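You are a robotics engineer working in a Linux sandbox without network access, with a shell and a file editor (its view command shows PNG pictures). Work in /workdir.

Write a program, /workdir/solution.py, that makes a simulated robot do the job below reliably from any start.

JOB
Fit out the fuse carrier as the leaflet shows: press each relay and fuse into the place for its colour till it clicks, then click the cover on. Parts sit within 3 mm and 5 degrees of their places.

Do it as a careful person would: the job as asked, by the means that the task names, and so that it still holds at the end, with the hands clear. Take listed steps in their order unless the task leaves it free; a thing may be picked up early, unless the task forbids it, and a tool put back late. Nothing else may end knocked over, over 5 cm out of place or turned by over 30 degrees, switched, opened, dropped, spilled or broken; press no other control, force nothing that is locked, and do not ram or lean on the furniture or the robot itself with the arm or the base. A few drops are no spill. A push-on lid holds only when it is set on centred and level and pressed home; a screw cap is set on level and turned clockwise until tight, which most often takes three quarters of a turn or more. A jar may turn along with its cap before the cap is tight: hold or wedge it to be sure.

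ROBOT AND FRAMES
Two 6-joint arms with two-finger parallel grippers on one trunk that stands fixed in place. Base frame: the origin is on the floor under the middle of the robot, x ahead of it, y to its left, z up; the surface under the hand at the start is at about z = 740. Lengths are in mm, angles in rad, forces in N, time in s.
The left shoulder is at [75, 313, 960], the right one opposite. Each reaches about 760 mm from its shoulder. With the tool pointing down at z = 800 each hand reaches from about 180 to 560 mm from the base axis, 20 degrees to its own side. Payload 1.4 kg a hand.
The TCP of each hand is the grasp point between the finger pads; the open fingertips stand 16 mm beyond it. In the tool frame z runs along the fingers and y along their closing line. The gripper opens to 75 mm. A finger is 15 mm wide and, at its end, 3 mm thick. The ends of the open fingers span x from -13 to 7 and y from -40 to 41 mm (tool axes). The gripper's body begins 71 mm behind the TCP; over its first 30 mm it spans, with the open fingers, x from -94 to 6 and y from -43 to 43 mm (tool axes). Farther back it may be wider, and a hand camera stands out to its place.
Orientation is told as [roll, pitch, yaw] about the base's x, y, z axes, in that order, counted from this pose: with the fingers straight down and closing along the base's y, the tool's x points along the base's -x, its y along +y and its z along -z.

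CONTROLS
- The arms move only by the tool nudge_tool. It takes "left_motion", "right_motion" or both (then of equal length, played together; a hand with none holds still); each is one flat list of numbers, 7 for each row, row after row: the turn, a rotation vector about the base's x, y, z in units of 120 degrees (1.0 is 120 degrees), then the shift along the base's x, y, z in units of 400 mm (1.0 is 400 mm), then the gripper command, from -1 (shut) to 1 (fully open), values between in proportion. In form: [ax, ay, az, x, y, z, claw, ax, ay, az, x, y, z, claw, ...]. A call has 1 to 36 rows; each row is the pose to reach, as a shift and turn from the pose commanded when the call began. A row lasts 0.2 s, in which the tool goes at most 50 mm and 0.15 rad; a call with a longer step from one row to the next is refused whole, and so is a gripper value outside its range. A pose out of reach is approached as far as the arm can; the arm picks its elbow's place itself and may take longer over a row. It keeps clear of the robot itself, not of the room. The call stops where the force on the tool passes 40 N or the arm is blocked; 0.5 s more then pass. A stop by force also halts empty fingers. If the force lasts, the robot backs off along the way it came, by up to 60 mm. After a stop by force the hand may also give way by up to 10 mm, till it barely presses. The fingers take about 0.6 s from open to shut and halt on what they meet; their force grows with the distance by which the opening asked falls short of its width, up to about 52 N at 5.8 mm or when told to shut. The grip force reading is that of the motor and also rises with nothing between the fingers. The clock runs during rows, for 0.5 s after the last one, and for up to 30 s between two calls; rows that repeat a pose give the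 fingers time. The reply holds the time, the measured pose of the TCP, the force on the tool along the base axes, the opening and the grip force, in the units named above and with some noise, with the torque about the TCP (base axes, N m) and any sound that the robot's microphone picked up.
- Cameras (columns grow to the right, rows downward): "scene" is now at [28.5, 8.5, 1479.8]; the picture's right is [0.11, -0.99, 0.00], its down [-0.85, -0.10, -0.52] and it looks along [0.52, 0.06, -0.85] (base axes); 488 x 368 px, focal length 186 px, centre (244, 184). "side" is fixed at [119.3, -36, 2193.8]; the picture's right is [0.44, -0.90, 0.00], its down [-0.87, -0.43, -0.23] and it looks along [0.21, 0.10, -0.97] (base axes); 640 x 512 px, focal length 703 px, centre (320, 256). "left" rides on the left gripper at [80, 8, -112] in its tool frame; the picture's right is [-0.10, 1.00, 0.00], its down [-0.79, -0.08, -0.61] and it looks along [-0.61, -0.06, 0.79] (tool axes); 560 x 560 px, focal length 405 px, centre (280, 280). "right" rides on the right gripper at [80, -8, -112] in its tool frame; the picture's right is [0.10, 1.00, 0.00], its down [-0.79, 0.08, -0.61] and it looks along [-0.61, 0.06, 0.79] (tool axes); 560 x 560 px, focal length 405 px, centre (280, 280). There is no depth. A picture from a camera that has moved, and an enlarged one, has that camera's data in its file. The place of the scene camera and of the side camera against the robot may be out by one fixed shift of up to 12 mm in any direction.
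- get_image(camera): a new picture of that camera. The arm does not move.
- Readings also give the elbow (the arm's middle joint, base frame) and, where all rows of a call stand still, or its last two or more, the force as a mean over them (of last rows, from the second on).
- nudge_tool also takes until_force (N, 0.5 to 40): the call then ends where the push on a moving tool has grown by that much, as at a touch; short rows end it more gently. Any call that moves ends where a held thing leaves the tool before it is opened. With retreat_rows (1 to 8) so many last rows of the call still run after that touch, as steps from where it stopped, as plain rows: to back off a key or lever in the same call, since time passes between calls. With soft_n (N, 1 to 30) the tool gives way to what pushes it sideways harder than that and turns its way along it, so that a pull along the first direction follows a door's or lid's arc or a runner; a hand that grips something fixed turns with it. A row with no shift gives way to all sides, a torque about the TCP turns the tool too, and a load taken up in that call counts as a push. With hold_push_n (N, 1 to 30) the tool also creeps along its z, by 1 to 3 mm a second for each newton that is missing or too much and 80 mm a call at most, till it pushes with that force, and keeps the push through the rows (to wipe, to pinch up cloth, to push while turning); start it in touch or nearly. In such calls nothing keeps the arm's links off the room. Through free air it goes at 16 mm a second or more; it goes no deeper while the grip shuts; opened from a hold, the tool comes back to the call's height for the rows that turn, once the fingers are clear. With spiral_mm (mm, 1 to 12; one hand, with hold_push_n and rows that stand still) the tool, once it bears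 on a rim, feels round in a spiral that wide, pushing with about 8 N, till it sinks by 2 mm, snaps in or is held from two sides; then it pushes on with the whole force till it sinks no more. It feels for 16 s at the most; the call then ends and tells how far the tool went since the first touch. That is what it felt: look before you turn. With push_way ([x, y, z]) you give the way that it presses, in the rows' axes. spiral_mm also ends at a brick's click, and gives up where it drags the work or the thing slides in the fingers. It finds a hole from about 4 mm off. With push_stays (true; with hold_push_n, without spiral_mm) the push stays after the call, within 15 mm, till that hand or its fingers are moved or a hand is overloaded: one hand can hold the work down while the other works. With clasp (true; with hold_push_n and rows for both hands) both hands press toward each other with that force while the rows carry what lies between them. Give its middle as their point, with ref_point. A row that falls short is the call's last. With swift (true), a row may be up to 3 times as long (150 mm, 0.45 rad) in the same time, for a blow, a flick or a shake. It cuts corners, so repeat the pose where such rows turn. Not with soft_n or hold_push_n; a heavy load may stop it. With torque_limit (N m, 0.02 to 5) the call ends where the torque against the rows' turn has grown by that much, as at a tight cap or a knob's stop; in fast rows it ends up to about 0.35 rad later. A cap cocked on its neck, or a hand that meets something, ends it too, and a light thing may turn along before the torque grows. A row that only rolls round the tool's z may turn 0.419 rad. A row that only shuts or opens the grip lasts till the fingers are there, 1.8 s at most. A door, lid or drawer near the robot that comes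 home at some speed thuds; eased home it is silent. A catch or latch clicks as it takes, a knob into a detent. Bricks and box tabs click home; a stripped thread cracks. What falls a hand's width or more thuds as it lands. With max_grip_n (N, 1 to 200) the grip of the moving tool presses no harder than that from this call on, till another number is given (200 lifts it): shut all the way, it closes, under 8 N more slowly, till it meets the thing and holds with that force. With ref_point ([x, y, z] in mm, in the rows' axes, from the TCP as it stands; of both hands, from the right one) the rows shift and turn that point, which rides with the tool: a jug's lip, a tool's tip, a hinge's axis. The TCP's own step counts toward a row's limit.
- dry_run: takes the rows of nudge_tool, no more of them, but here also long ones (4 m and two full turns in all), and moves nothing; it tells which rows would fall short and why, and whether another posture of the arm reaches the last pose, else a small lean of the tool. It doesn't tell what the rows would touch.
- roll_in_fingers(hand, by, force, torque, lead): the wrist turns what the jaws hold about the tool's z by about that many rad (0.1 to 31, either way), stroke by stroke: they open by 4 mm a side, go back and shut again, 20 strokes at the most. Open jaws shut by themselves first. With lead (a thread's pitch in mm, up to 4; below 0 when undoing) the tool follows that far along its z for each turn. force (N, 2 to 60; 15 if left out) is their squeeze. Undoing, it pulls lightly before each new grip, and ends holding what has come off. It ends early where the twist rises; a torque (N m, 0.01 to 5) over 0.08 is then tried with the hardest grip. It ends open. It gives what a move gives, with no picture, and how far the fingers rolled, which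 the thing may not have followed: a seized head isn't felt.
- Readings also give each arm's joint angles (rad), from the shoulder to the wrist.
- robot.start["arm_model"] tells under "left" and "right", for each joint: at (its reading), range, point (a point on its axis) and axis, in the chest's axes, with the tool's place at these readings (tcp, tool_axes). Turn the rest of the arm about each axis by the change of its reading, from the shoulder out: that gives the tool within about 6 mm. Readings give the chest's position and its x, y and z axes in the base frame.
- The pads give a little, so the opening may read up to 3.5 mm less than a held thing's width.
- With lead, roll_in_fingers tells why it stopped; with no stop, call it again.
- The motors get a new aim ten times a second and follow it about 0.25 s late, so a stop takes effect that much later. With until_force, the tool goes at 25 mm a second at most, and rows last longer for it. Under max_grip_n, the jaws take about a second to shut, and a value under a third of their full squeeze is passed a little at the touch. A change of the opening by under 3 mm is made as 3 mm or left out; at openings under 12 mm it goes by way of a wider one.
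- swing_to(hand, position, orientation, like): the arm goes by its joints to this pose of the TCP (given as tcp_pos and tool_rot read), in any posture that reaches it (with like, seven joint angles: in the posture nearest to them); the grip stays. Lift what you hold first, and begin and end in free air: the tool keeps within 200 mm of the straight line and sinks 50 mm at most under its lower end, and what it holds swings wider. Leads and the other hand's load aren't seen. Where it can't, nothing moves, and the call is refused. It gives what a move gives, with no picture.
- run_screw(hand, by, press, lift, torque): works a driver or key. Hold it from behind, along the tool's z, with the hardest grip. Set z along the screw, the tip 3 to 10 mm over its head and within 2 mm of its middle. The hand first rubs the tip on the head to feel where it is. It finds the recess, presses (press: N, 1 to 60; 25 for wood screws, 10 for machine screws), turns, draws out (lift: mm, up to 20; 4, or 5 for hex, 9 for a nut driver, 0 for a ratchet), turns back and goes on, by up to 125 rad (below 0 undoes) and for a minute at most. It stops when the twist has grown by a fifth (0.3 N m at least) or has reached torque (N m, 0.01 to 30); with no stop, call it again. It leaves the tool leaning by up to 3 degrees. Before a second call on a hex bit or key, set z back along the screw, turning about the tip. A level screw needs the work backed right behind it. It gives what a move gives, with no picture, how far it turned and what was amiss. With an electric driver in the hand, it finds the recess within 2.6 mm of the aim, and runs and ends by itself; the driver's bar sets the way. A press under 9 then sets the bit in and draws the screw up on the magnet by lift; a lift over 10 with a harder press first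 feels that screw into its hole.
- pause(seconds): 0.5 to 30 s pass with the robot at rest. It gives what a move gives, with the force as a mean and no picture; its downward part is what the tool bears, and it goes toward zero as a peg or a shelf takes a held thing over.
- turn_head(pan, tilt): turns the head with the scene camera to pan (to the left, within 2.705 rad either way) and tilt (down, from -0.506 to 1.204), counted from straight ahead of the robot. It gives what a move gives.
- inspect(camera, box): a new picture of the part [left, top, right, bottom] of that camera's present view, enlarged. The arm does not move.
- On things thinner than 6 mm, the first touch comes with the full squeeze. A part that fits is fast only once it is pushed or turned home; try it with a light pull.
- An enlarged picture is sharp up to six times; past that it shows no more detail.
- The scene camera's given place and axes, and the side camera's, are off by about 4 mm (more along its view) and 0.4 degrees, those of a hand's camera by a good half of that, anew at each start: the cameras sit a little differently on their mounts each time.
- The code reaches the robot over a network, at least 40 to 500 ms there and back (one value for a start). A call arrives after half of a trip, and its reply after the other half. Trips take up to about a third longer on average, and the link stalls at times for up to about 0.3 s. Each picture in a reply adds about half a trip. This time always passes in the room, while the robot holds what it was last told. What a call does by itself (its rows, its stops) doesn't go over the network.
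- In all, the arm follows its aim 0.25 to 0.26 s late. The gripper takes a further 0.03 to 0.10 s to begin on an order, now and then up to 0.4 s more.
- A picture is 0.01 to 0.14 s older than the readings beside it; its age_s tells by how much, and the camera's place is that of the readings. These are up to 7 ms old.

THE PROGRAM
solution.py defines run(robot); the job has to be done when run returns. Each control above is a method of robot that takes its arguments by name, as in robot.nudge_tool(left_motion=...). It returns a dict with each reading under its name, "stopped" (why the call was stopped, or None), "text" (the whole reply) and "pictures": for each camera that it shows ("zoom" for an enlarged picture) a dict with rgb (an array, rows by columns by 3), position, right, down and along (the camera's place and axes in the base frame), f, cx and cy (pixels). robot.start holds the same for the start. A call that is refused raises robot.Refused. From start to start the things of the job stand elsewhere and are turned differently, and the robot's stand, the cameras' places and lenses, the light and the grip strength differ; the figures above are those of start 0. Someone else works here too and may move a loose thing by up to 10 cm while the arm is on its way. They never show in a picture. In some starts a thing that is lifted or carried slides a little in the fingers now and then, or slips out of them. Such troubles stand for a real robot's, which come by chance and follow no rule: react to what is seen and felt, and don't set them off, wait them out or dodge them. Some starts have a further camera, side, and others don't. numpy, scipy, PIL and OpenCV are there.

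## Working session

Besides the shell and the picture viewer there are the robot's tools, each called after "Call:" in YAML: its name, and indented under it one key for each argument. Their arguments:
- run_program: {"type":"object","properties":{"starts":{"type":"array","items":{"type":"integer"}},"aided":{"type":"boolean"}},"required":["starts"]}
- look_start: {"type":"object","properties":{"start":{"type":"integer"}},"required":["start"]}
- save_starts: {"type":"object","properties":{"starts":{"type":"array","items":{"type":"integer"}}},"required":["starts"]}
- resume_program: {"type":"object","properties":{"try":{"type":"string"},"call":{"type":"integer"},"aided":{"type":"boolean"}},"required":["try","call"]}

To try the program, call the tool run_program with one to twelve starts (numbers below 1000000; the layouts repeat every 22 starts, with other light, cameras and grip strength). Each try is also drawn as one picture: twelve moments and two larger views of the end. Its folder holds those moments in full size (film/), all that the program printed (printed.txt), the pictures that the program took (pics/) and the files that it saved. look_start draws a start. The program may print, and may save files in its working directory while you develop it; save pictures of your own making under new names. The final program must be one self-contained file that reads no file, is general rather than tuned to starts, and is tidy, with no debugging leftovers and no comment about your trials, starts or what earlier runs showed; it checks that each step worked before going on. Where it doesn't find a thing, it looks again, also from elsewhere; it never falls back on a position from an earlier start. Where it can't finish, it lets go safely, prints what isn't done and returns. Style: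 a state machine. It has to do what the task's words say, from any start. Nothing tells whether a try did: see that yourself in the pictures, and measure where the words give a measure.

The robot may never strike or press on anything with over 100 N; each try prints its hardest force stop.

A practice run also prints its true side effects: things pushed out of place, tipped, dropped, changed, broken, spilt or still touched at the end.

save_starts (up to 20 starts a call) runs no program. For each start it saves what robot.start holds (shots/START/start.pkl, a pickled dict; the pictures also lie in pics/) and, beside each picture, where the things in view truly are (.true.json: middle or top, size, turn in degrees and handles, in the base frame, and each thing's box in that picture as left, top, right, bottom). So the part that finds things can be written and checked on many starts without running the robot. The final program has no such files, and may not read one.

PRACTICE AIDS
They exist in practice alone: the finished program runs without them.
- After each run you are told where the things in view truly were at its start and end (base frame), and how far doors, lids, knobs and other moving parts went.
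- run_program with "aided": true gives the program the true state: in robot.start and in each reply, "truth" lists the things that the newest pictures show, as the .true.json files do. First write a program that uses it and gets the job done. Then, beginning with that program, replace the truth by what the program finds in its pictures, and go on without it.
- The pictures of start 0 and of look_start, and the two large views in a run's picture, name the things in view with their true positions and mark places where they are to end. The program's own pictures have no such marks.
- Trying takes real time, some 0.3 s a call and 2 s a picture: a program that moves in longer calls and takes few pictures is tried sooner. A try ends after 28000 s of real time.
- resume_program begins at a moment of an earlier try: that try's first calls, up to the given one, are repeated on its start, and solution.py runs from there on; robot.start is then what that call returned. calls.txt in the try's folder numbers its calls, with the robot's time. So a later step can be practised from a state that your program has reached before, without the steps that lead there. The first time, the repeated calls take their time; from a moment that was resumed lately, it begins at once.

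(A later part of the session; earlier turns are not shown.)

```bash
cd /workdir && cat src/h_robot.py src/i_calibration.py
```

```text
# --------------------------------------------------------------- the robot

FULL_OPENING = 75.0
ROW_SHIFT, ROW_TURN, MOST_ROWS = 45.0, 0.135, 36
AIM_SCATTER = np.array([0.4] * 3 + [0.0012] * 3)
ROW_UNITS = np.array([400.0] * 3 + [120 * DEG] * 3)
# Prior spread of what is calibrated: joint offsets, sag, play and the camera's seat.
ARM_PRIOR = np.array([[0.02, 0.02, 0.02, 0.05, 0.06, 0.06],
                      [1e-5, 0.01, 0.01, 0.01, 0.005, 1e-5],
                      [0.002, 0.001, 0.001, 0.002, 0.003, 0.003],
                      [2.0, 2.0, 5.0, 0.004, 0.004, 0.004]])


def camera_pose(picture):
    axes = np.column_stack([picture["right"], picture["down"], picture["along"]])
    return pose(Rotation.from_matrix(axes).as_matrix(), picture["position"])


class Lag:
    """Learns by how much each joint rests short of its aim: a steady part, and one from friction."""

    def __init__(self):
        self.parts = np.column_stack([np.zeros(6), [0.004, 0.012, 0.010, 0.007, 0.006, 0.006]])
        self.doubt = np.tile(np.diag([0.01, 0.004]) ** 2, (6, 1, 1))

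    def expected(self, way):
        return self.parts[:, 0] + self.parts[:, 1] * way

    def unsettle(self, amount):
        self.doubt += np.diag([0.01, 0.002]) ** 2 * amount ** 2

    def learn(self, way, lag, noise):
        for joint in np.flatnonzero(np.abs(way) > 0.99):
            share = np.array([1, way[joint]])
            pull = self.doubt[joint] @ share
            gain = pull / (share @ pull + noise[joint] ** 2)
            self.parts[joint] += gain * np.clip(lag[joint] - share @ self.parts[joint], -0.06, 0.06)
            self.doubt[joint] -= np.outer(gain, pull)
        self.parts[:, 1] = np.clip(self.parts[:, 1], 0.001, 0.04)


class Arm:
    """One arm's latest readings, and what calibration says about its true pose."""

    def __init__(self, name, start):
        self.name = name
        chest = pose(np.transpose(start["chest axes"]), start["chest position"])
        axis, shoulder = place(chest, start["arm_model"][name]["point"][:2])
        self.base = np.array([axis[0], axis[1], shoulder[2]])
        self.errors = np.zeros_like(ARM_PRIOR)
        self.lag = Lag()
        self.drift = np.zeros(6)   # the way that each joint last went, from -1 to 1
        self.joints = None
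        self.read(start)
        self.aim = self.joints     # where the motors are told to go
        self.adrift = False        # after a stop that is only roughly known
        self.opening = self.width
        self.drawn_mount = inverse(forward(self.base, self.joints)) @ camera_pose(start["pictures"][name])
        self.hand = Hand(self.drawn_mount)
        self.part = None           # what the hand holds
        self.hold = None           # and its pose in the tool frame

    def read(self, reply):
        turned = pose(Rotation.from_euler("xyz", reply[self.name + "_tool_rot"]).as_matrix())
        self.note_pose(shift(reply[self.name + "_tcp_pos"]) @ turned @ POINTING_DOWN)
        self.width = reply[self.name + "_width"]
        self.force = np.array(reply[self.name + "_contact_force"])  # DEV
        self.torque = np.array(reply[self.name + "_ft_torque"]) * 1000  # DEV

    def note_pose(self, reading):
        joints = solve_joints(self.base, reading)
        if self.joints is not None:
            self.drift = np.clip(self.drift + (joints - self.joints) / 0.002, -1, 1)
        self.joints = joints

    def misreading(self, joints, drift=0.0):
        return self.errors[0] + self.errors[1] * gravity_load(self.base, joints) + self.errors[2] * drift

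    def tool_at(self, joints, drift=0.0):
        return forward(self.base, joints + self.misreading(joints, drift))

    def joints_for(self, tool):
        """The readings at which the tool truly has this pose."""
        joints = solve_joints(self.base, tool)
        return joints - self.misreading(joints - self.errors[0])

    @property
    def tool(self):
        return self.tool_at(self.joints, self.drift)

    def solids(self, joints=None, loaded=False):
        """The bulk of the hand, of the arm's links and, if asked for, of what it holds."""
        joints = self.joints if joints is None else joints
        frames = link_frames(self.base, joints + self.misreading(joints, self.drift))
        load = self.part.shape.solids(frames[-1] @ self.hold) if loaded and self.part else []
        return self.hand.solids(self.spread, frames[-1]) + [link.at(f) for link, f in zip(LINKS, frames[1:])] + load

    @property
    def spread(self):
        """How far apart the pads are; on a held thing the opening reads less than that."""
        if self.part is None:
            return self.width
        return (self.part.shape.high - self.part.shape.low)[np.abs(self.hold[1, :3]).argmax()]

    def levers(self):
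        return jacobian(self.base, self.joints + self.misreading(self.joints), self.tool[:3, 3])

    def strain(self, joints, point, force):
        """How far the soft joints must be aimed past a posture to push straight down at a point."""
        return -force * jacobian(self.base, joints + self.misreading(joints), point)[2] / STIFFNESS

    @property
    def mount(self):
        return self.drawn_mount @ from_twist(self.errors[3])


class Rig:
    """The robot's controls, in terms of joint paths and calibrated pictures."""

    def __init__(self, robot):
        self.robot = robot
        self.arms = [Arm(name, robot.start) for name in ("left", "right")]
        self.lenses = dict(robot.start["pictures"])
        self.balance = {camera: np.ones(3) for camera in self.lenses}
        self.head_error = np.eye(4)
        self.reply = robot.start
        self.clicks = 0

    def other(self, arm):
        return self.arms[arm is self.arms[0]]

    def call(self, control, **arguments):
        try:
            reply = getattr(self.robot, control)(**arguments)
        except self.robot.Refused as refusal:
            raise Setback(f"{control} was refused: {refusal}") from refusal
        if "left_tcp_pos" in reply:
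            self.reply = reply
            for arm in self.arms:
                arm.read(reply)
        self.clicks += any(sound in reply["text"] for sound in ("click", "snap"))
        return reply

    # Pictures

    def lens(self, camera, frame=None):
        """A camera's whole field of view, as it stands or at a given pose, without a new picture."""
        picture = self.lenses[camera]
        if frame is None:
            arm = next((a for a in self.arms if a.name == camera), None)
            frame = arm.tool @ arm.mount if arm else camera_pose(picture) @ self.head_error
        return View(camera, picture["rgb"], picture["f"], np.array([picture["cx"], picture["cy"]]) - 0.5, frame)

    def picture(self, camera, box=None):
        """A new picture of a camera's view, or of a box in it, with its colour cast taken out."""
        if box is None:
            picture = self.call("get_image", camera=camera)["pictures"][camera]
        else:
            picture = self.call("inspect", camera=camera, box=[round(v) for v in box])["pictures"]["zoom"]
        view = View(camera, np.float32(picture["rgb"] * self.balance[camera]), picture["f"],
                    np.array([picture["cx"], picture["cy"]]) - 0.5, camera_pose(picture) @ self.head_error)
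        for arm in self.arms:
            if arm.name == camera:
                arm.note_pose(camera_pose(picture) @ inverse(arm.drawn_mount))
                view.frame = arm.tool @ arm.mount
        return view

    def look(self, camera, points=None):
        """A new picture, enlarged as far as still shows the given points, and exposed for the table."""
        box = None
        if points is not None:
            lens = self.lens(camera)
            pixels = np.clip(lens.pixels(points), 0, lens.size)
            size = lens.size * np.clip((np.ptp(pixels, axis=0) / lens.size).max(), 1 / 6, 1)
            corner = np.round(np.clip((pixels.min(0) + pixels.max(0) - size) / 2, 0, lens.size - np.ceil(size)))
            box = np.r_[corner, corner + size]
        view = self.picture(camera, box)
        small = cv2.resize(view.rgb, None, fx=0.2, fy=0.2, interpolation=cv2.INTER_AREA)
        table = small[likeness(small, "table") > 0.5, 1]
        if len(table) > 0.04 * small.size:
            view.rgb *= np.clip(TABLE_COLOUR[1] / np.percentile(table, 60), 0.7, 1.4)
        trace("view", view, self)
        return view

    def panorama(self, points, zoom=5):
        """One sharp head picture of all these points, put together from enlarged ones."""
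        wide = self.look("scene")
        pixels = np.clip(wide.pixels(points), 0, wide.size - 1)
        tile = wide.size // zoom
        low = np.minimum(np.floor(pixels.min(0)), wide.size - tile)
        span = np.maximum(np.ceil(pixels.max(0)) - low, tile)
        size = tuple((span * zoom).astype(int))
        whole = View("scene", None, wide.focal * zoom, (wide.centre - low + 0.5) * zoom - 0.5, wide.frame)

        def enlarged(view, image):
            factor = whole.focal / view.focal
            return cv2.warpAffine(image, np.column_stack([np.eye(2) * factor, whole.centre - view.centre * factor]), size)

        whole.rgb = enlarged(wide, wide.rgb)
        starts = [np.linspace(0, s - t, int(np.ceil((s - 2) / (t - 2)))) for s, t in zip(span, tile)]
        for corner in np.round(low + np.column_stack(grid(*starts))):
            view = self.picture("scene", np.r_[corner, corner + tile])
            inside = enlarged(view, np.ones(view.rgb.shape[:2], np.float32)) > 0.999
            sharp = enlarged(view, view.rgb)[inside]
            whole.rgb[inside] = sharp * whole.rgb[inside].mean(0, float) / sharp.mean(0, float)
        trace("view", whole, self)
        return whole

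    def balance_on_table(self, views, level, blockers):
        """Set a camera's colour balance from the table in some of its pictures."""
        spots = corners(np.arange(250, 700, 12), np.arange(-450, 450, 12), level)
        colours = np.vstack([sample(blur(view.rgb, 1.5), view.pixels(spots))[
            view.shows(view.pixels(spots)) & ~hidden_by(blockers, spots, view.eye, 12)] for view in views])
        if len(colours) > 20:
            lit = colours[colours.sum(1) >= np.percentile(colours.sum(1), 25)]
            self.balance[views[0].camera] *= TABLE_COLOUR / np.median(lit, axis=0)

    def turn_head(self, pan, tilt):
        self.call("turn_head", pan=float(pan), tilt=float(tilt))
        self.call("pause", seconds=0.5)
        self.lenses["scene"] = self.call("get_image", camera="scene")["pictures"]["scene"]

    # Motion

    def send(self, arm, aims, **options):
        """Aim the joints at each of these in turn; tells why the arm stopped, if it did."""
        rows, last = [], arm.aim
        for aim in np.clip(aims, JOINT_LOW - (0, 0, 0.08, 0.01, 0, 0.02), JOINT_HIGH + (0, 0, 0, 0.01, 0, 0.02)):
            for count in itertools.count(1):
                stretch = np.linspace(last, aim, count + 1)
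                tools = forward(arm.base, stretch)
                steps = offset_between(tools[:-1], tools[1:])
                if length(steps[:, :3]).max() < ROW_SHIFT and length(steps[:, 3:]).max() < ROW_TURN:
                    break
            rows.extend(stretch[1:])
            last = aim
        for first in range(0, len(rows), MOST_ROWS):
            batch = np.array(rows[first:first + MOST_ROWS])
            offsets = offset_between(forward(arm.base, arm.aim), forward(arm.base, batch)) / ROW_UNITS
            claw = np.full(len(batch), np.clip(2 * arm.opening / FULL_OPENING - 1, -1, 1))
            motion = np.column_stack([offsets[:, 3:], offsets[:, :3], claw]).ravel().tolist()
            stopped = self.call("nudge_tool", **{arm.name + "_motion": motion}, **options)["stopped"]
            arm.aim = batch[-1]
            if stopped:
                trace("  stopped", arm.name, stopped)
                arm.aim, arm.adrift = arm.joints, True
                arm.lag.unsettle(1)
                return stopped
        return None

    def follow(self, arm, path, free=True, strain=0.0):
        """Go along a joint path, leading each joint by its lag. In free air the lag is learnt."""
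        path = np.atleast_2d(path)
        steps = np.diff(np.vstack([arm.joints, path]), axis=0)
        ways = list(itertools.accumulate(steps / 0.0012, lambda way, step: np.clip(way + step, -1, 1), initial=0))[1:]
        stopped = self.send(arm, path + arm.lag.expected(np.array(ways)) + strain)
        arm.lag.unsettle(min(np.abs(steps).max(1).sum() + 0.03, 1))
        if free and not stopped:
            noise = length(np.linalg.pinv(arm.levers()) * AIM_SCATTER) + 0.02 * np.minimum(np.abs(steps[-1]), 0.2)
            arm.lag.learn(ways[-1], arm.aim - arm.joints, noise)
        return stopped

    def glide(self, arm, tool, pace=8.0, free=True, force=0.0):
        """Move the tool in a straight line, `pace` mm a row, bearing down with a force, and ease it to rest."""
        start = arm.tool_at(arm.joints)
        offset = offset_between(start, tool)
        span = max(length(offset[:3]), 150 * length(offset[3:]), 1.0)
        left = [0.0, 0.4]
        while left[-1] < span:
            left.append(left[-1] + min(left[-1] + 0.2, pace))
        tools = moved(start, (1 - np.array(left[-2::-1]) / span)[:, None] * offset)
        path = arm.joints_for(tools)
        strain = [arm.strain(joints, place(at, FINGERTIP), force) for joints, at in zip(path, tools)] if force else 0.0
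        return self.follow(arm, path, free, strain)

    def push(self, arm, tool, point, force):
        """From a touch, push straight down through a point toward a pose of the tool, and ease off again."""
        rising = np.linspace(0, 1, min(int(force / 1.5) + 2, 16))
        shares = np.r_[rising[1:], 1, 1, rising[:0:-4], 0]
        path = np.tile(arm.joints_for(tool), (len(shares), 1))
        return self.follow(arm, path, False, np.outer(shares, arm.strain(arm.joints, point, force)))

    def anchor(self, arm):
        """In free air, tell the arm its aim outright, so that shifts count from a known pose again."""
        tool = forward(arm.base, arm.aim)
        turned = Rotation.from_matrix((tool @ inverse(POINTING_DOWN))[:3, :3])
        arm.adrift = False
        self.call("swing_to", hand=arm.name, position=tool[:3, 3].tolist(), orientation=turned.as_euler("xyz").tolist())

    def set_opening(self, arm, opening, **options):
        arm.opening = opening
        return self.send(arm, [arm.aim], **options)
# ------------------------------------------------------------- calibration

class Calibration:
    """Fits both arms' errors and the carrier's pose to all sightings of the carrier."""

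    SIGHTING_SPREAD = np.array([0.6, 0.6, 0.6, 0.003, 0.003, 0.003])
    CARRIER_SPREAD = np.array([15.0, 15.0, 1.0, 0.03])

    def __init__(self, arms, carrier):
        self.arms = arms
        self.first_guess = self.carrier = carrier
        self.correction = np.zeros(4)
        self.sightings = {arm.name: [] for arm in arms}
        self.fingertips = {}

    def add(self, arm, view, carrier):
        self.sightings[arm.name].append((arm.joints, arm.drift, inverse(view.frame) @ carrier))

    def carrier_at(self, correction):
        x, y, z, yaw = correction * self.CARRIER_SPREAD
        return self.first_guess @ shift((x, y, z)) @ turn(2, yaw)

    def solve(self):
        data = {}
        for arm in self.arms:
            if self.sightings[arm.name]:
                joints, drifts, seen = map(np.array, zip(*self.sightings[arm.name]))
                data[arm.name] = joints, gravity_load(arm.base, joints), drifts, seen

        def residuals(unknowns):
            back = inverse(self.carrier_at(unknowns[:4]))
            out = [unknowns]
            for arm, (offset, sag, play, seat) in zip(self.arms, unknowns[4:].reshape(2, 4, 6) * ARM_PRIOR):
                mount = arm.drawn_mount @ from_twist(seat)
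                if arm.name in data:
                    joints, loads, drifts, seen = data[arm.name]
                    tools = forward(arm.base, joints + offset + sag * loads + play * drifts)
                    misses = (to_twist(back @ tools @ mount @ seen) / self.SIGHTING_SPREAD).ravel()
                    out.append(misses / (1 + (misses / 8) ** 2) ** 0.25)
                if arm.name in self.fingertips:
                    out.append((place(mount, self.fingertips[arm.name]) - FINGER_CORNER) / 0.25)
            return np.concatenate(out)

        start = np.concatenate([self.correction] + [(arm.errors / ARM_PRIOR).ravel() for arm in self.arms])
        unknowns = least_squares(residuals, start, method="lm", xtol=1e-3, ftol=1e-3).x
        self.correction = unknowns[:4]
        self.carrier = self.carrier_at(self.correction)
        for arm, errors in zip(self.arms, unknowns[4:].reshape(2, 4, 6)):
            arm.errors = errors * ARM_PRIOR
```

```bash
cd /workdir && cat src/c_vision.py src/d_carrier.py src/e_shapes.py
```

```text
# ---------------------------------------------------------------- pictures

@dataclass
class View:
    """A picture with its camera's data. The frame is the camera's calibrated pose."""
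    camera: str
    rgb: np.ndarray
    focal: float
    centre: np.ndarray
    frame: np.ndarray
    free: np.ndarray = None   # 1 where the robot doesn't block the picture

    @property
    def eye(self):
        return self.frame[:3, 3]

    @property
    def size(self):
        return np.array(self.rgb.shape[1::-1])

    def pixels(self, points):
        local = (points - self.eye) @ self.frame[:3, :3]
        return local[..., :2] / np.maximum(local[..., 2:], 1) * self.focal + self.centre

    def rays(self, pixels):
        flat = (np.asarray(pixels) - self.centre) / self.focal
        return unit(vectors(flat[..., 0], flat[..., 1], 1) @ self.frame[:3, :3].T)

    def on_level(self, pixels, height):
        rays = self.rays(pixels)
        return self.eye + rays * (height - self.eye[2]) / np.minimum(rays[..., 2:], -1e-3)

    def scale(self, point):
        """Pixels to the mm at a point."""
        return self.focal / max((point - self.eye) @ self.frame[:3, 2], 1)

    def around(self, point, radius, scale):
        """The part of the picture within a radius of a point, at no more than this many pixels to the mm."""
        factor = min(scale / self.scale(point), 2.0)
        side = 2 * int(radius * self.scale(point) * factor) + 1
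        corner = self.pixels(point) * factor - side // 2
        warp = np.column_stack([np.eye(2) * factor, -corner])
        free = np.ones(self.rgb.shape[:2], np.uint8) if self.free is None else self.free
        rgb = cv2.warpAffine(blur(self.rgb, max(0.5 / factor, 0.5)), warp, (side, side), borderMode=cv2.BORDER_REPLICATE)
        return View(self.camera, rgb, self.focal * factor, self.centre * factor - corner, self.frame,
                    cv2.warpAffine(free, warp, (side, side), flags=cv2.INTER_NEAREST))

    def outline(self, solids):
        """A mask of where the bodies lie in the picture."""
        mask = np.zeros(self.rgb.shape[:2], np.uint8)
        for solid in solids:
            points = solid.corners[(solid.corners - self.eye) @ self.frame[:3, 2] > 5]
            if len(points) > 2:
                hull = cv2.convexHull(np.round(np.clip(self.pixels(points), -2e4, 2e4) * 16).astype(np.int32))
                cv2.fillConvexPoly(mask, hull, 1, cv2.LINE_8, 4)
        return mask

    def shows(self, pixels):
        inside = ((pixels > 1) & (pixels < self.size - 2)).all(-1)
        return inside if self.free is None else inside & (sample(self.free, pixels) > 0)


def sample(image, pixels):
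    """An image's values between its pixels."""
    count = int(np.prod(pixels.shape[:-1]))
    spots = np.zeros((count // 512 + 1, 512, 2), np.float32)
    spots.reshape(-1, 2)[:count] = np.clip(pixels.reshape(-1, 2), -9, 9000)
    values = cv2.remap(image, spots, None, cv2.INTER_LINEAR, borderMode=cv2.BORDER_REPLICATE)
    return values.reshape((-1,) + image.shape[2:])[:count].reshape(pixels.shape[:-1] + image.shape[2:])


def blur(image, sigma):
    return cv2.GaussianBlur(image.astype(np.float32), (0, 0), sigma)


def across(view, points, directions):
    """Pixels of points on lines, and the unit normals of those lines in the picture."""
    pixels = view.pixels(points)
    along = unit(view.pixels(points + directions) - pixels)
    return pixels, along[..., ::-1] * (1, -1)


@dataclass
class Matches:
    """Model points, each with the line in a picture on which it was found."""
    view: View
    points: np.ndarray
    pixels: np.ndarray
    normals: np.ndarray
    weights: np.ndarray
    worth: np.ndarray = None   # the weights that perfect edges would have

    def misses(self, frames):
        gaps = ((self.view.pixels(place(frames, self.points)) - self.pixels) * self.normals).sum(-1)
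        return gaps / self.view.scale(frames.reshape(-1, 4, 4)[0, :3, 3])


PROBE = np.array([0.05, 0.05, 0.05, 1e-3, 1e-3, 1e-3])


def fit_pose(frame, matches, tolerance, expected, spread):
    """Robustly fit a pose to matches, held near an expected pose by a 6 x 6 spread."""
    hold = np.linalg.inv(spread)
    weights = np.concatenate([m.weights for m in matches])
    for _ in range(3):
        frames = moved(frame, np.vstack([np.zeros(6), np.diag(PROBE)]))
        misses = np.hstack([m.misses(frames) for m in matches]) / tolerance
        trust = np.sqrt(weights) / (1 + misses[0] ** 2)
        errors = np.hstack([misses * trust, offset_between(expected, frames) @ hold.T])
        slopes = (errors[1:] - errors[0]).T
        frame = moved(frame, -np.linalg.lstsq(slopes, errors[0], rcond=None)[0] * PROBE)
    return frame


def spread_of(shifts, turns, axes=np.eye(4)):
    """How far a pose may be off along and about the axes of a frame."""
    out = np.zeros((6, 6))
    out[:3, :3], out[3:, 3:] = axes[:3, :3] * shifts, axes[:3, :3] * turns
    return out


def find_fingertips(pictures, view, mount, width):
    """The point midway between the open fingertips, in the hand camera's frame."""
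    light = np.percentile([p.mean(-1) for p in pictures], 80, axis=0).astype(np.float32)
    model = View(view.camera, view.rgb, view.focal, view.centre, mount)
    tips = FINGER_CORNER + np.outer((-1, 1), EY) * (width / 2 + 1.5)
    rays = []
    for pixel in model.pixels(tips):
        columns, rows = np.meshgrid(np.arange(-32, 32, 0.25), np.arange(-30, 40, 0.25))
        spots = pixel + np.stack([columns, rows], -1)
        patch = sample(light, spots)
        labels = cv2.connectedComponents((patch < np.percentile(patch, [5, 70]).mean()).astype(np.uint8))[1]
        finger = labels == np.bincount(labels[-1], minlength=2)[1:].argmax() + 1
        top = np.argmax(finger.sum(1) >= 12)
        end = slice(top + 8, top + 24)
        rays.append(model.rays([spots[end][finger[end]][:, 0].mean(), spots[top, 0, 1]]))
    ranges = np.linalg.lstsq(np.column_stack([-rays[0], rays[1]]), tips[1] - tips[0], rcond=None)[0]
    middle = model.eye + ranges @ rays / 2
    skew = length(ranges[1] * rays[1] - ranges[0] * rays[0] - (tips[1] - tips[0]))
    if not (skew < 1.5 and length(middle - FINGER_CORNER) < 18):
        return None
    return place(inverse(mount), middle)
# ------------------------------------------------------------- the carrier
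# Its frame lies in the middle of its top, x from F1 to F8 and y toward the relays.

CARRIER_HEIGHT = 40.0
CARRIER_HALF = np.array([125.0, 58.5])
RELAY_PITCH, FUSE_PITCH = 56.0, 28.0
RELAY_PLACES = vectors(RELAY_PITCH * (np.arange(4) - 1.5), 26.5)
FUSE_PLACES = vectors(FUSE_PITCH * (np.arange(8) - 3.5), -26.5)


def printed_strokes():
    """The straight white strokes on the carrier: x0, y0, x1, y1 and width."""
    def outline(x, y):
        return [(-x, -y, x, -y, 0.8), (-x, y, x, y, 0.8), (-x, -y, -x, y, 0.8), (x, -y, x, y, 0.8)]

    letter_k = [(-6.15, 16.6, -6.15, 25.2, 1.8)]
    letter_f = [(-5.74, -28.5, -5.74, -20.0, 1.8), (-4.7, -20.2, -0.3, -20.2, 1.4), (-4.7, -24.2, -0.5, -24.2, 1.4)]
    marks = [(RELAY_PLACES, outline(15.8, 12.8) + letter_k), (FUSE_PLACES, outline(5.33, 15.35) + letter_f)]
    return np.vstack([np.array(strokes) + (x, y, x, y, 0) for places, strokes in marks for x, y, _ in places])


def print_samples():
    """Points along the strokes, with each stroke's direction and width."""
    rows = []
    for x0, y0, x1, y1, width in printed_strokes():
        start, run = vectors(x0, y0), vectors(x1 - x0, y1 - y0)
        count = max(1, int(length(run) / 2.5))
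        rows += [np.r_[start + run * (i + 0.5) / count, unit(run), width] for i in range(count)]
    rows = np.array(rows)
    return rows[:, :3], rows[:, 3:6], rows[:, 6]


def print_template():
    """The carrier's top at one pixel to the mm."""
    image = np.zeros((112 * 4, 244 * 4), np.float32)
    for x0, y0, x1, y1, width in np.round((printed_strokes() + (122, 56, 122, 56, 0)) * 4).astype(int):
        cv2.line(image, (x0, y0), (x1, y1), 1, width)
    return blur(cv2.resize(image, (244, 112), interpolation=cv2.INTER_AREA), 1.3)


PRINT_POINTS, PRINT_DIRECTIONS, PRINT_WIDTHS = print_samples()
PRINT_TEMPLATE = print_template()


def match_carrier(view, frame, reach):
    """Slide the print over the picture, up to `reach` mm from a guess; gives a better guess."""
    half = np.array([122, 56]) + reach
    x, y = np.meshgrid(*(np.arange(-h, h, 0.5) + 0.25 for h in half))
    pixels = view.pixels(place(frame, vectors(x, y)))
    white = np.log(sample(view.rgb.min(-1).astype(np.float32), pixels) + 20)
    ridges = np.minimum(white - cv2.morphologyEx(white, cv2.MORPH_OPEN, np.ones((9, 9))), 0.45)
    seen = view.shows(pixels)
    layers = np.dstack([ridges * seen, seen]).astype(np.float32)
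    layers = blur(cv2.resize(layers, tuple(2 * half), interpolation=cv2.INTER_AREA), 1)
    template = PRINT_TEMPLATE - PRINT_TEMPLATE.mean()
    steps = np.arange(-(reach // 10), reach // 10 + 1)
    best = (-np.inf, None, None)
    for yaw, scale in itertools.product(2 * DEG * steps, 1 + 0.015 * steps[steps % 2 == 0]):
        linear = turn(2, yaw)[:2, :2] * scale
        warp = np.column_stack([linear, half - 0.5 - linear @ (half - 0.5)])
        ridges, shown = cv2.split(cv2.warpAffine(
            layers, warp, tuple(2 * half), flags=cv2.INTER_LINEAR | cv2.WARP_INVERSE_MAP))
        agreement, energy, expected = (
            cv2.matchTemplate(a, b, cv2.TM_CCORR)
            for a, b in ((ridges, template), (ridges ** 2, np.ones_like(template)), (shown, template ** 2)))
        _, top, _, corner = cv2.minMaxLoc(agreement / np.sqrt((energy + 5) * (expected + 20)))
        if top > best[0]:
            best = (top, linear, linear @ (np.array(corner) - reach))
    points = PRINT_POINTS[::5]
    found = view.pixels(place(frame, vectors(*(points[:, :2] @ best[1].T + best[2]).T)))

    def errors(twist):
        return np.r_[(view.pixels(place(frame @ from_twist(twist), points)) - found).ravel(), twist[3:5] * 150]

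    return frame @ from_twist(least_squares(errors, np.zeros(6)).x)


def match_print(view, frame, reach, hidden):
    """Look for each printed stroke up to `reach` mm to either side of where it should be."""
    steps = np.arange(-reach - 2, reach + 2.01, 0.1)
    sideways = np.cross(PRINT_DIRECTIONS, EZ)
    pixels = view.pixels(place(frame, PRINT_POINTS[:, None] + steps[:, None] * sideways[:, None]))
    profile = cv2.GaussianBlur(sample(view.rgb.min(-1).astype(np.float32), pixels), (21, 1), 3.5)
    flanks = np.where(PRINT_WIDTHS[:, None] > 1, np.maximum(profile[:, 2:-38], profile[:, 38:-2]),
                      np.maximum(profile[:, 8:-32], profile[:, 32:-8]))
    ridge = profile[:, 20:-20] - flanks
    peak, rows = ridge.argmax(1), np.arange(len(ridge))
    height = ridge[rows, peak]
    good = view.shows(pixels).all(1) & ~hidden & (height > 8) & (peak > 0) & (peak < ridge.shape[1] - 1)
    window = np.arange(-15, 16)
    crest = profile[rows[:, None], peak[:, None] + 20 + window] - (profile[rows, peak + 20] - 0.6 * height)[:, None]
    crest = np.maximum(crest, 1e-6)
    offsets = steps[peak + 20] + 0.1 * (crest @ window) / crest.sum(1)
    found, normals = across(view, place(frame, PRINT_POINTS + offsets[:, None] * sideways),
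                            PRINT_DIRECTIONS @ frame[:3, :3].T)
    return Matches(view, PRINT_POINTS[good], found[good], normals[good], np.ones(good.sum()))


def fit_carrier(view, frame, spread, blockers=(), reaches=(4, 4, 3, 2, 1.5, 1)):
    """The carrier's exact pose from its print, or None where the print doesn't bear it out."""
    def support(candidate):
        return (np.abs(match_print(view, candidate, 1, hidden).misses(candidate)) < 0.3).sum()

    expected = frame
    hidden = hidden_by(blockers, place(frame, PRINT_POINTS), view.eye)
    for reach in reaches:
        matches = match_print(view, frame, reach, hidden)
        if len(matches.points) < 25:
            return None
        frame = fit_pose(frame, [matches], 0.35 * reach, expected, spread)
    visible = (view.shows(view.pixels(place(frame, PRINT_POINTS))) & ~hidden).sum()
    trace("  carrier", view.camera, support(frame), visible, offset_between(expected, frame) / [1, 1, 1, DEG, DEG, DEG])
    if support(frame) < max(25, 0.4 * visible):
        return None
    if not blockers:   # the print repeats, so the fit may be a whole relay's place out
        rivals = [frame @ shift(EX * way * RELAY_PITCH) for way in (0, -1, 1)]
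        frame = max((fit_pose(r, [match_print(view, r, 1.5, hidden)], 0.5, r, spread) for r in rivals), key=support)
    return frame


def carrier_guesses(view, table):
    """Poses of the places that are dark and full of fine white print, best first."""
    x, y = np.meshgrid(np.arange(200, 900, 2.0), np.arange(-640, 640, 2.0))
    pixels = view.pixels(vectors(x, y, table + CARRIER_HEIGHT))
    grey = np.log(sample(view.rgb.max(-1).astype(np.float32), pixels) + 20)
    ground = cv2.morphologyEx(grey, cv2.MORPH_OPEN, np.ones((5, 5)))
    seen = view.shows(pixels)
    dark = np.clip((np.median(grey[seen]) - ground) / 0.25 - 1, 0, 1) * seen
    printed = (dark * np.minimum(blur((grey - ground) * dark, 5), 0.06))[::2, ::2]
    x, y = x[::2, ::2], y[::2, ::2]
    offsets = vectors(*np.meshgrid(np.arange(-140, 141, 4.0), np.arange(-140, 141, 4.0)))
    yaws = np.arange(-180, 0, 3) * DEG
    tops = [(abs(place(turn(2, -yaw), offsets)[..., :2]) < CARRIER_HALF).all(-1) for yaw in yaws]
    scores = np.array([cv2.filter2D(printed, -1, top / top.sum(), borderType=cv2.BORDER_CONSTANT) for top in tops])
    for _ in range(4):
        k, row, column = np.unravel_index(scores.argmax(), scores.shape)
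        yield shift((x[row, column], y[row, column], table + CARRIER_HEIGHT)) @ turn(2, yaws[k])
        scores[:, np.hypot(x - x[row, column], y - y[row, column]) < 60] = -np.inf
# ------------------------------------------------------ shapes and their edges
# A part's frame lies in the middle of its underside and is upright when the part is seated.

def bevelled(half_x, half_y, low, high, bevel):
    half = np.array([half_x, half_y, (high - low) / 2])
    return Solid.around(np.vstack([CUBE * (half - bevel * (1 - axis)) for axis in np.eye(3)]) + EZ * (low + high) / 2)


def blade(x, y, half_width, reach):
    outline = [corners((-0.5, 0.5), (-half_width, half_width), (0, 1.7 - reach)),
               corners((-0.3, 0.3), (1.3 - half_width, half_width - 1.3), -reach)]
    return Solid.around(np.vstack(outline) + (x, y, 0))


class Shape:
    """A rigid thing made of convex pieces, with points along their edges. The first piece is its body."""

    def __init__(self, name, pieces, spacing=2.0, clear=()):
        self.name, self.pieces, self.body = name, pieces + list(clear), pieces[0]
        self.opaque, self.spacing = pieces, spacing
        self.corners = np.vstack([piece.corners for piece in self.pieces])
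        self.low, self.high = self.body.corners.min(0), self.body.corners.max(0)
        self.middle = (self.low + self.high) / 2
        self.radius = length(self.corners - self.middle).max()
        rows = []
        for index, piece in enumerate(self.pieces):
            hull = ConvexHull(piece.corners)
            for face, neighbours in enumerate(hull.neighbors):
                for corner, other in enumerate(neighbours):
                    sides = hull.equations[[face, other], :3]
                    start, end = piece.corners[np.delete(hull.simplices[face], corner)]
                    count = int(length(end - start) / spacing) if length(end - start) > 3 else 0
                    if face < other and sides[0] @ sides[1] < 0.95:
                        rows += [np.r_[start + (end - start) * (i + 0.5) / count, unit(end - start), sides.ravel(), index]
                                 for i in range(count)]
        rows = np.array(rows)
        self.points, self.directions = rows[:, :3], rows[:, 3:6]
        self.sides, self.owners = rows[:, 6:12].reshape(-1, 2, 3), rows[:, 12]

    def solids(self, frame):
        return [piece.at(frame) for piece in self.pieces]

    def edges_seen(self, view, frame):
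        """What each edge point is worth: most on the outline, less on a crease, nothing where hidden."""
        eye = place(inverse(frame), view.eye)
        sight = unit(eye - self.points)
        facing = (np.einsum("nk,nsk->ns", sight, self.sides) > 0).sum(1)
        worth = np.array([0, 1, 0.3])[facing] * np.sqrt(1.0001 - (sight * self.directions).sum(1) ** 2)
        for index, piece in enumerate(self.opaque[:2]):
            others = np.flatnonzero((worth > 0) & (self.owners != index))
            worth[others[piece.hides(self.points[others], eye, -0.05)]] = 0
        return worth

    def resting(self, frame, level):
        """The same pose, raised or lowered till the thing bears on a level."""
        return shift(vectors(z=level - place(frame, self.corners)[..., 2].min(-1))) @ frame


FUSE = Shape("fuse", [bevelled(4.5, 14.5, 0, 22, 1.2)] + [blade(0, y, 4.05, 12) for y in (-8.5, 8.5)])
RELAY = Shape("relay", [bevelled(15, 12, 2.5, 27.9, 1.5), Solid.block(15, 11.9, 0, 2.5)]
              + [blade(x, y, 3.3, 11.1) for x, y in ((-9.5, 0), (9.5, 0), (0, -6.5), (0, 6.5))])
COVER = Shape("cover", [bevelled(30, 7, 44.5, 66.7, 1.8)], 4.0, clear=[Solid.block(128.5, 61.3, 0, 44.5)])
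RACKS = [Shape("fuse rack", [Solid.block(75, 56, 0, 20)], 6.0), Shape("relay rack", [Solid.block(110, 24, 0, 20)], 6.0)]
PAGE = shift(2 * EZ) @ turn(0, 60 * DEG)   # the leaflet's face, from the middle of its lower edge
LEAFLET = Shape("leaflet", [Solid.around(corners((-210, 210), (0, 300), (-1, 0))).at(PAGE)], 12.0)
LEAFLET_STAND = Solid.around(np.vstack([LEAFLET.corners, corners((-210, 210), (0, 195), 0)]))
PLAN = Shape("plan", [Solid.block(68.5, 30.8, -0.1, 0)], 4.0)   # the leaflet's picture from above
PLAN_ON_LEAFLET, PLAN_SCALE = PAGE @ shift((125.3, 63.6, 0)), 0.443
# The ways in which each thing can lie on a level, the most usual first.
RESTS = {FUSE: [turn(1, np.pi / 2), turn(0, np.pi / 2), turn(0, np.pi), np.eye(4)],
         RELAY: [turn(0, np.pi / 2), turn(1, np.pi / 2), turn(0, np.pi), np.eye(4)]}
```

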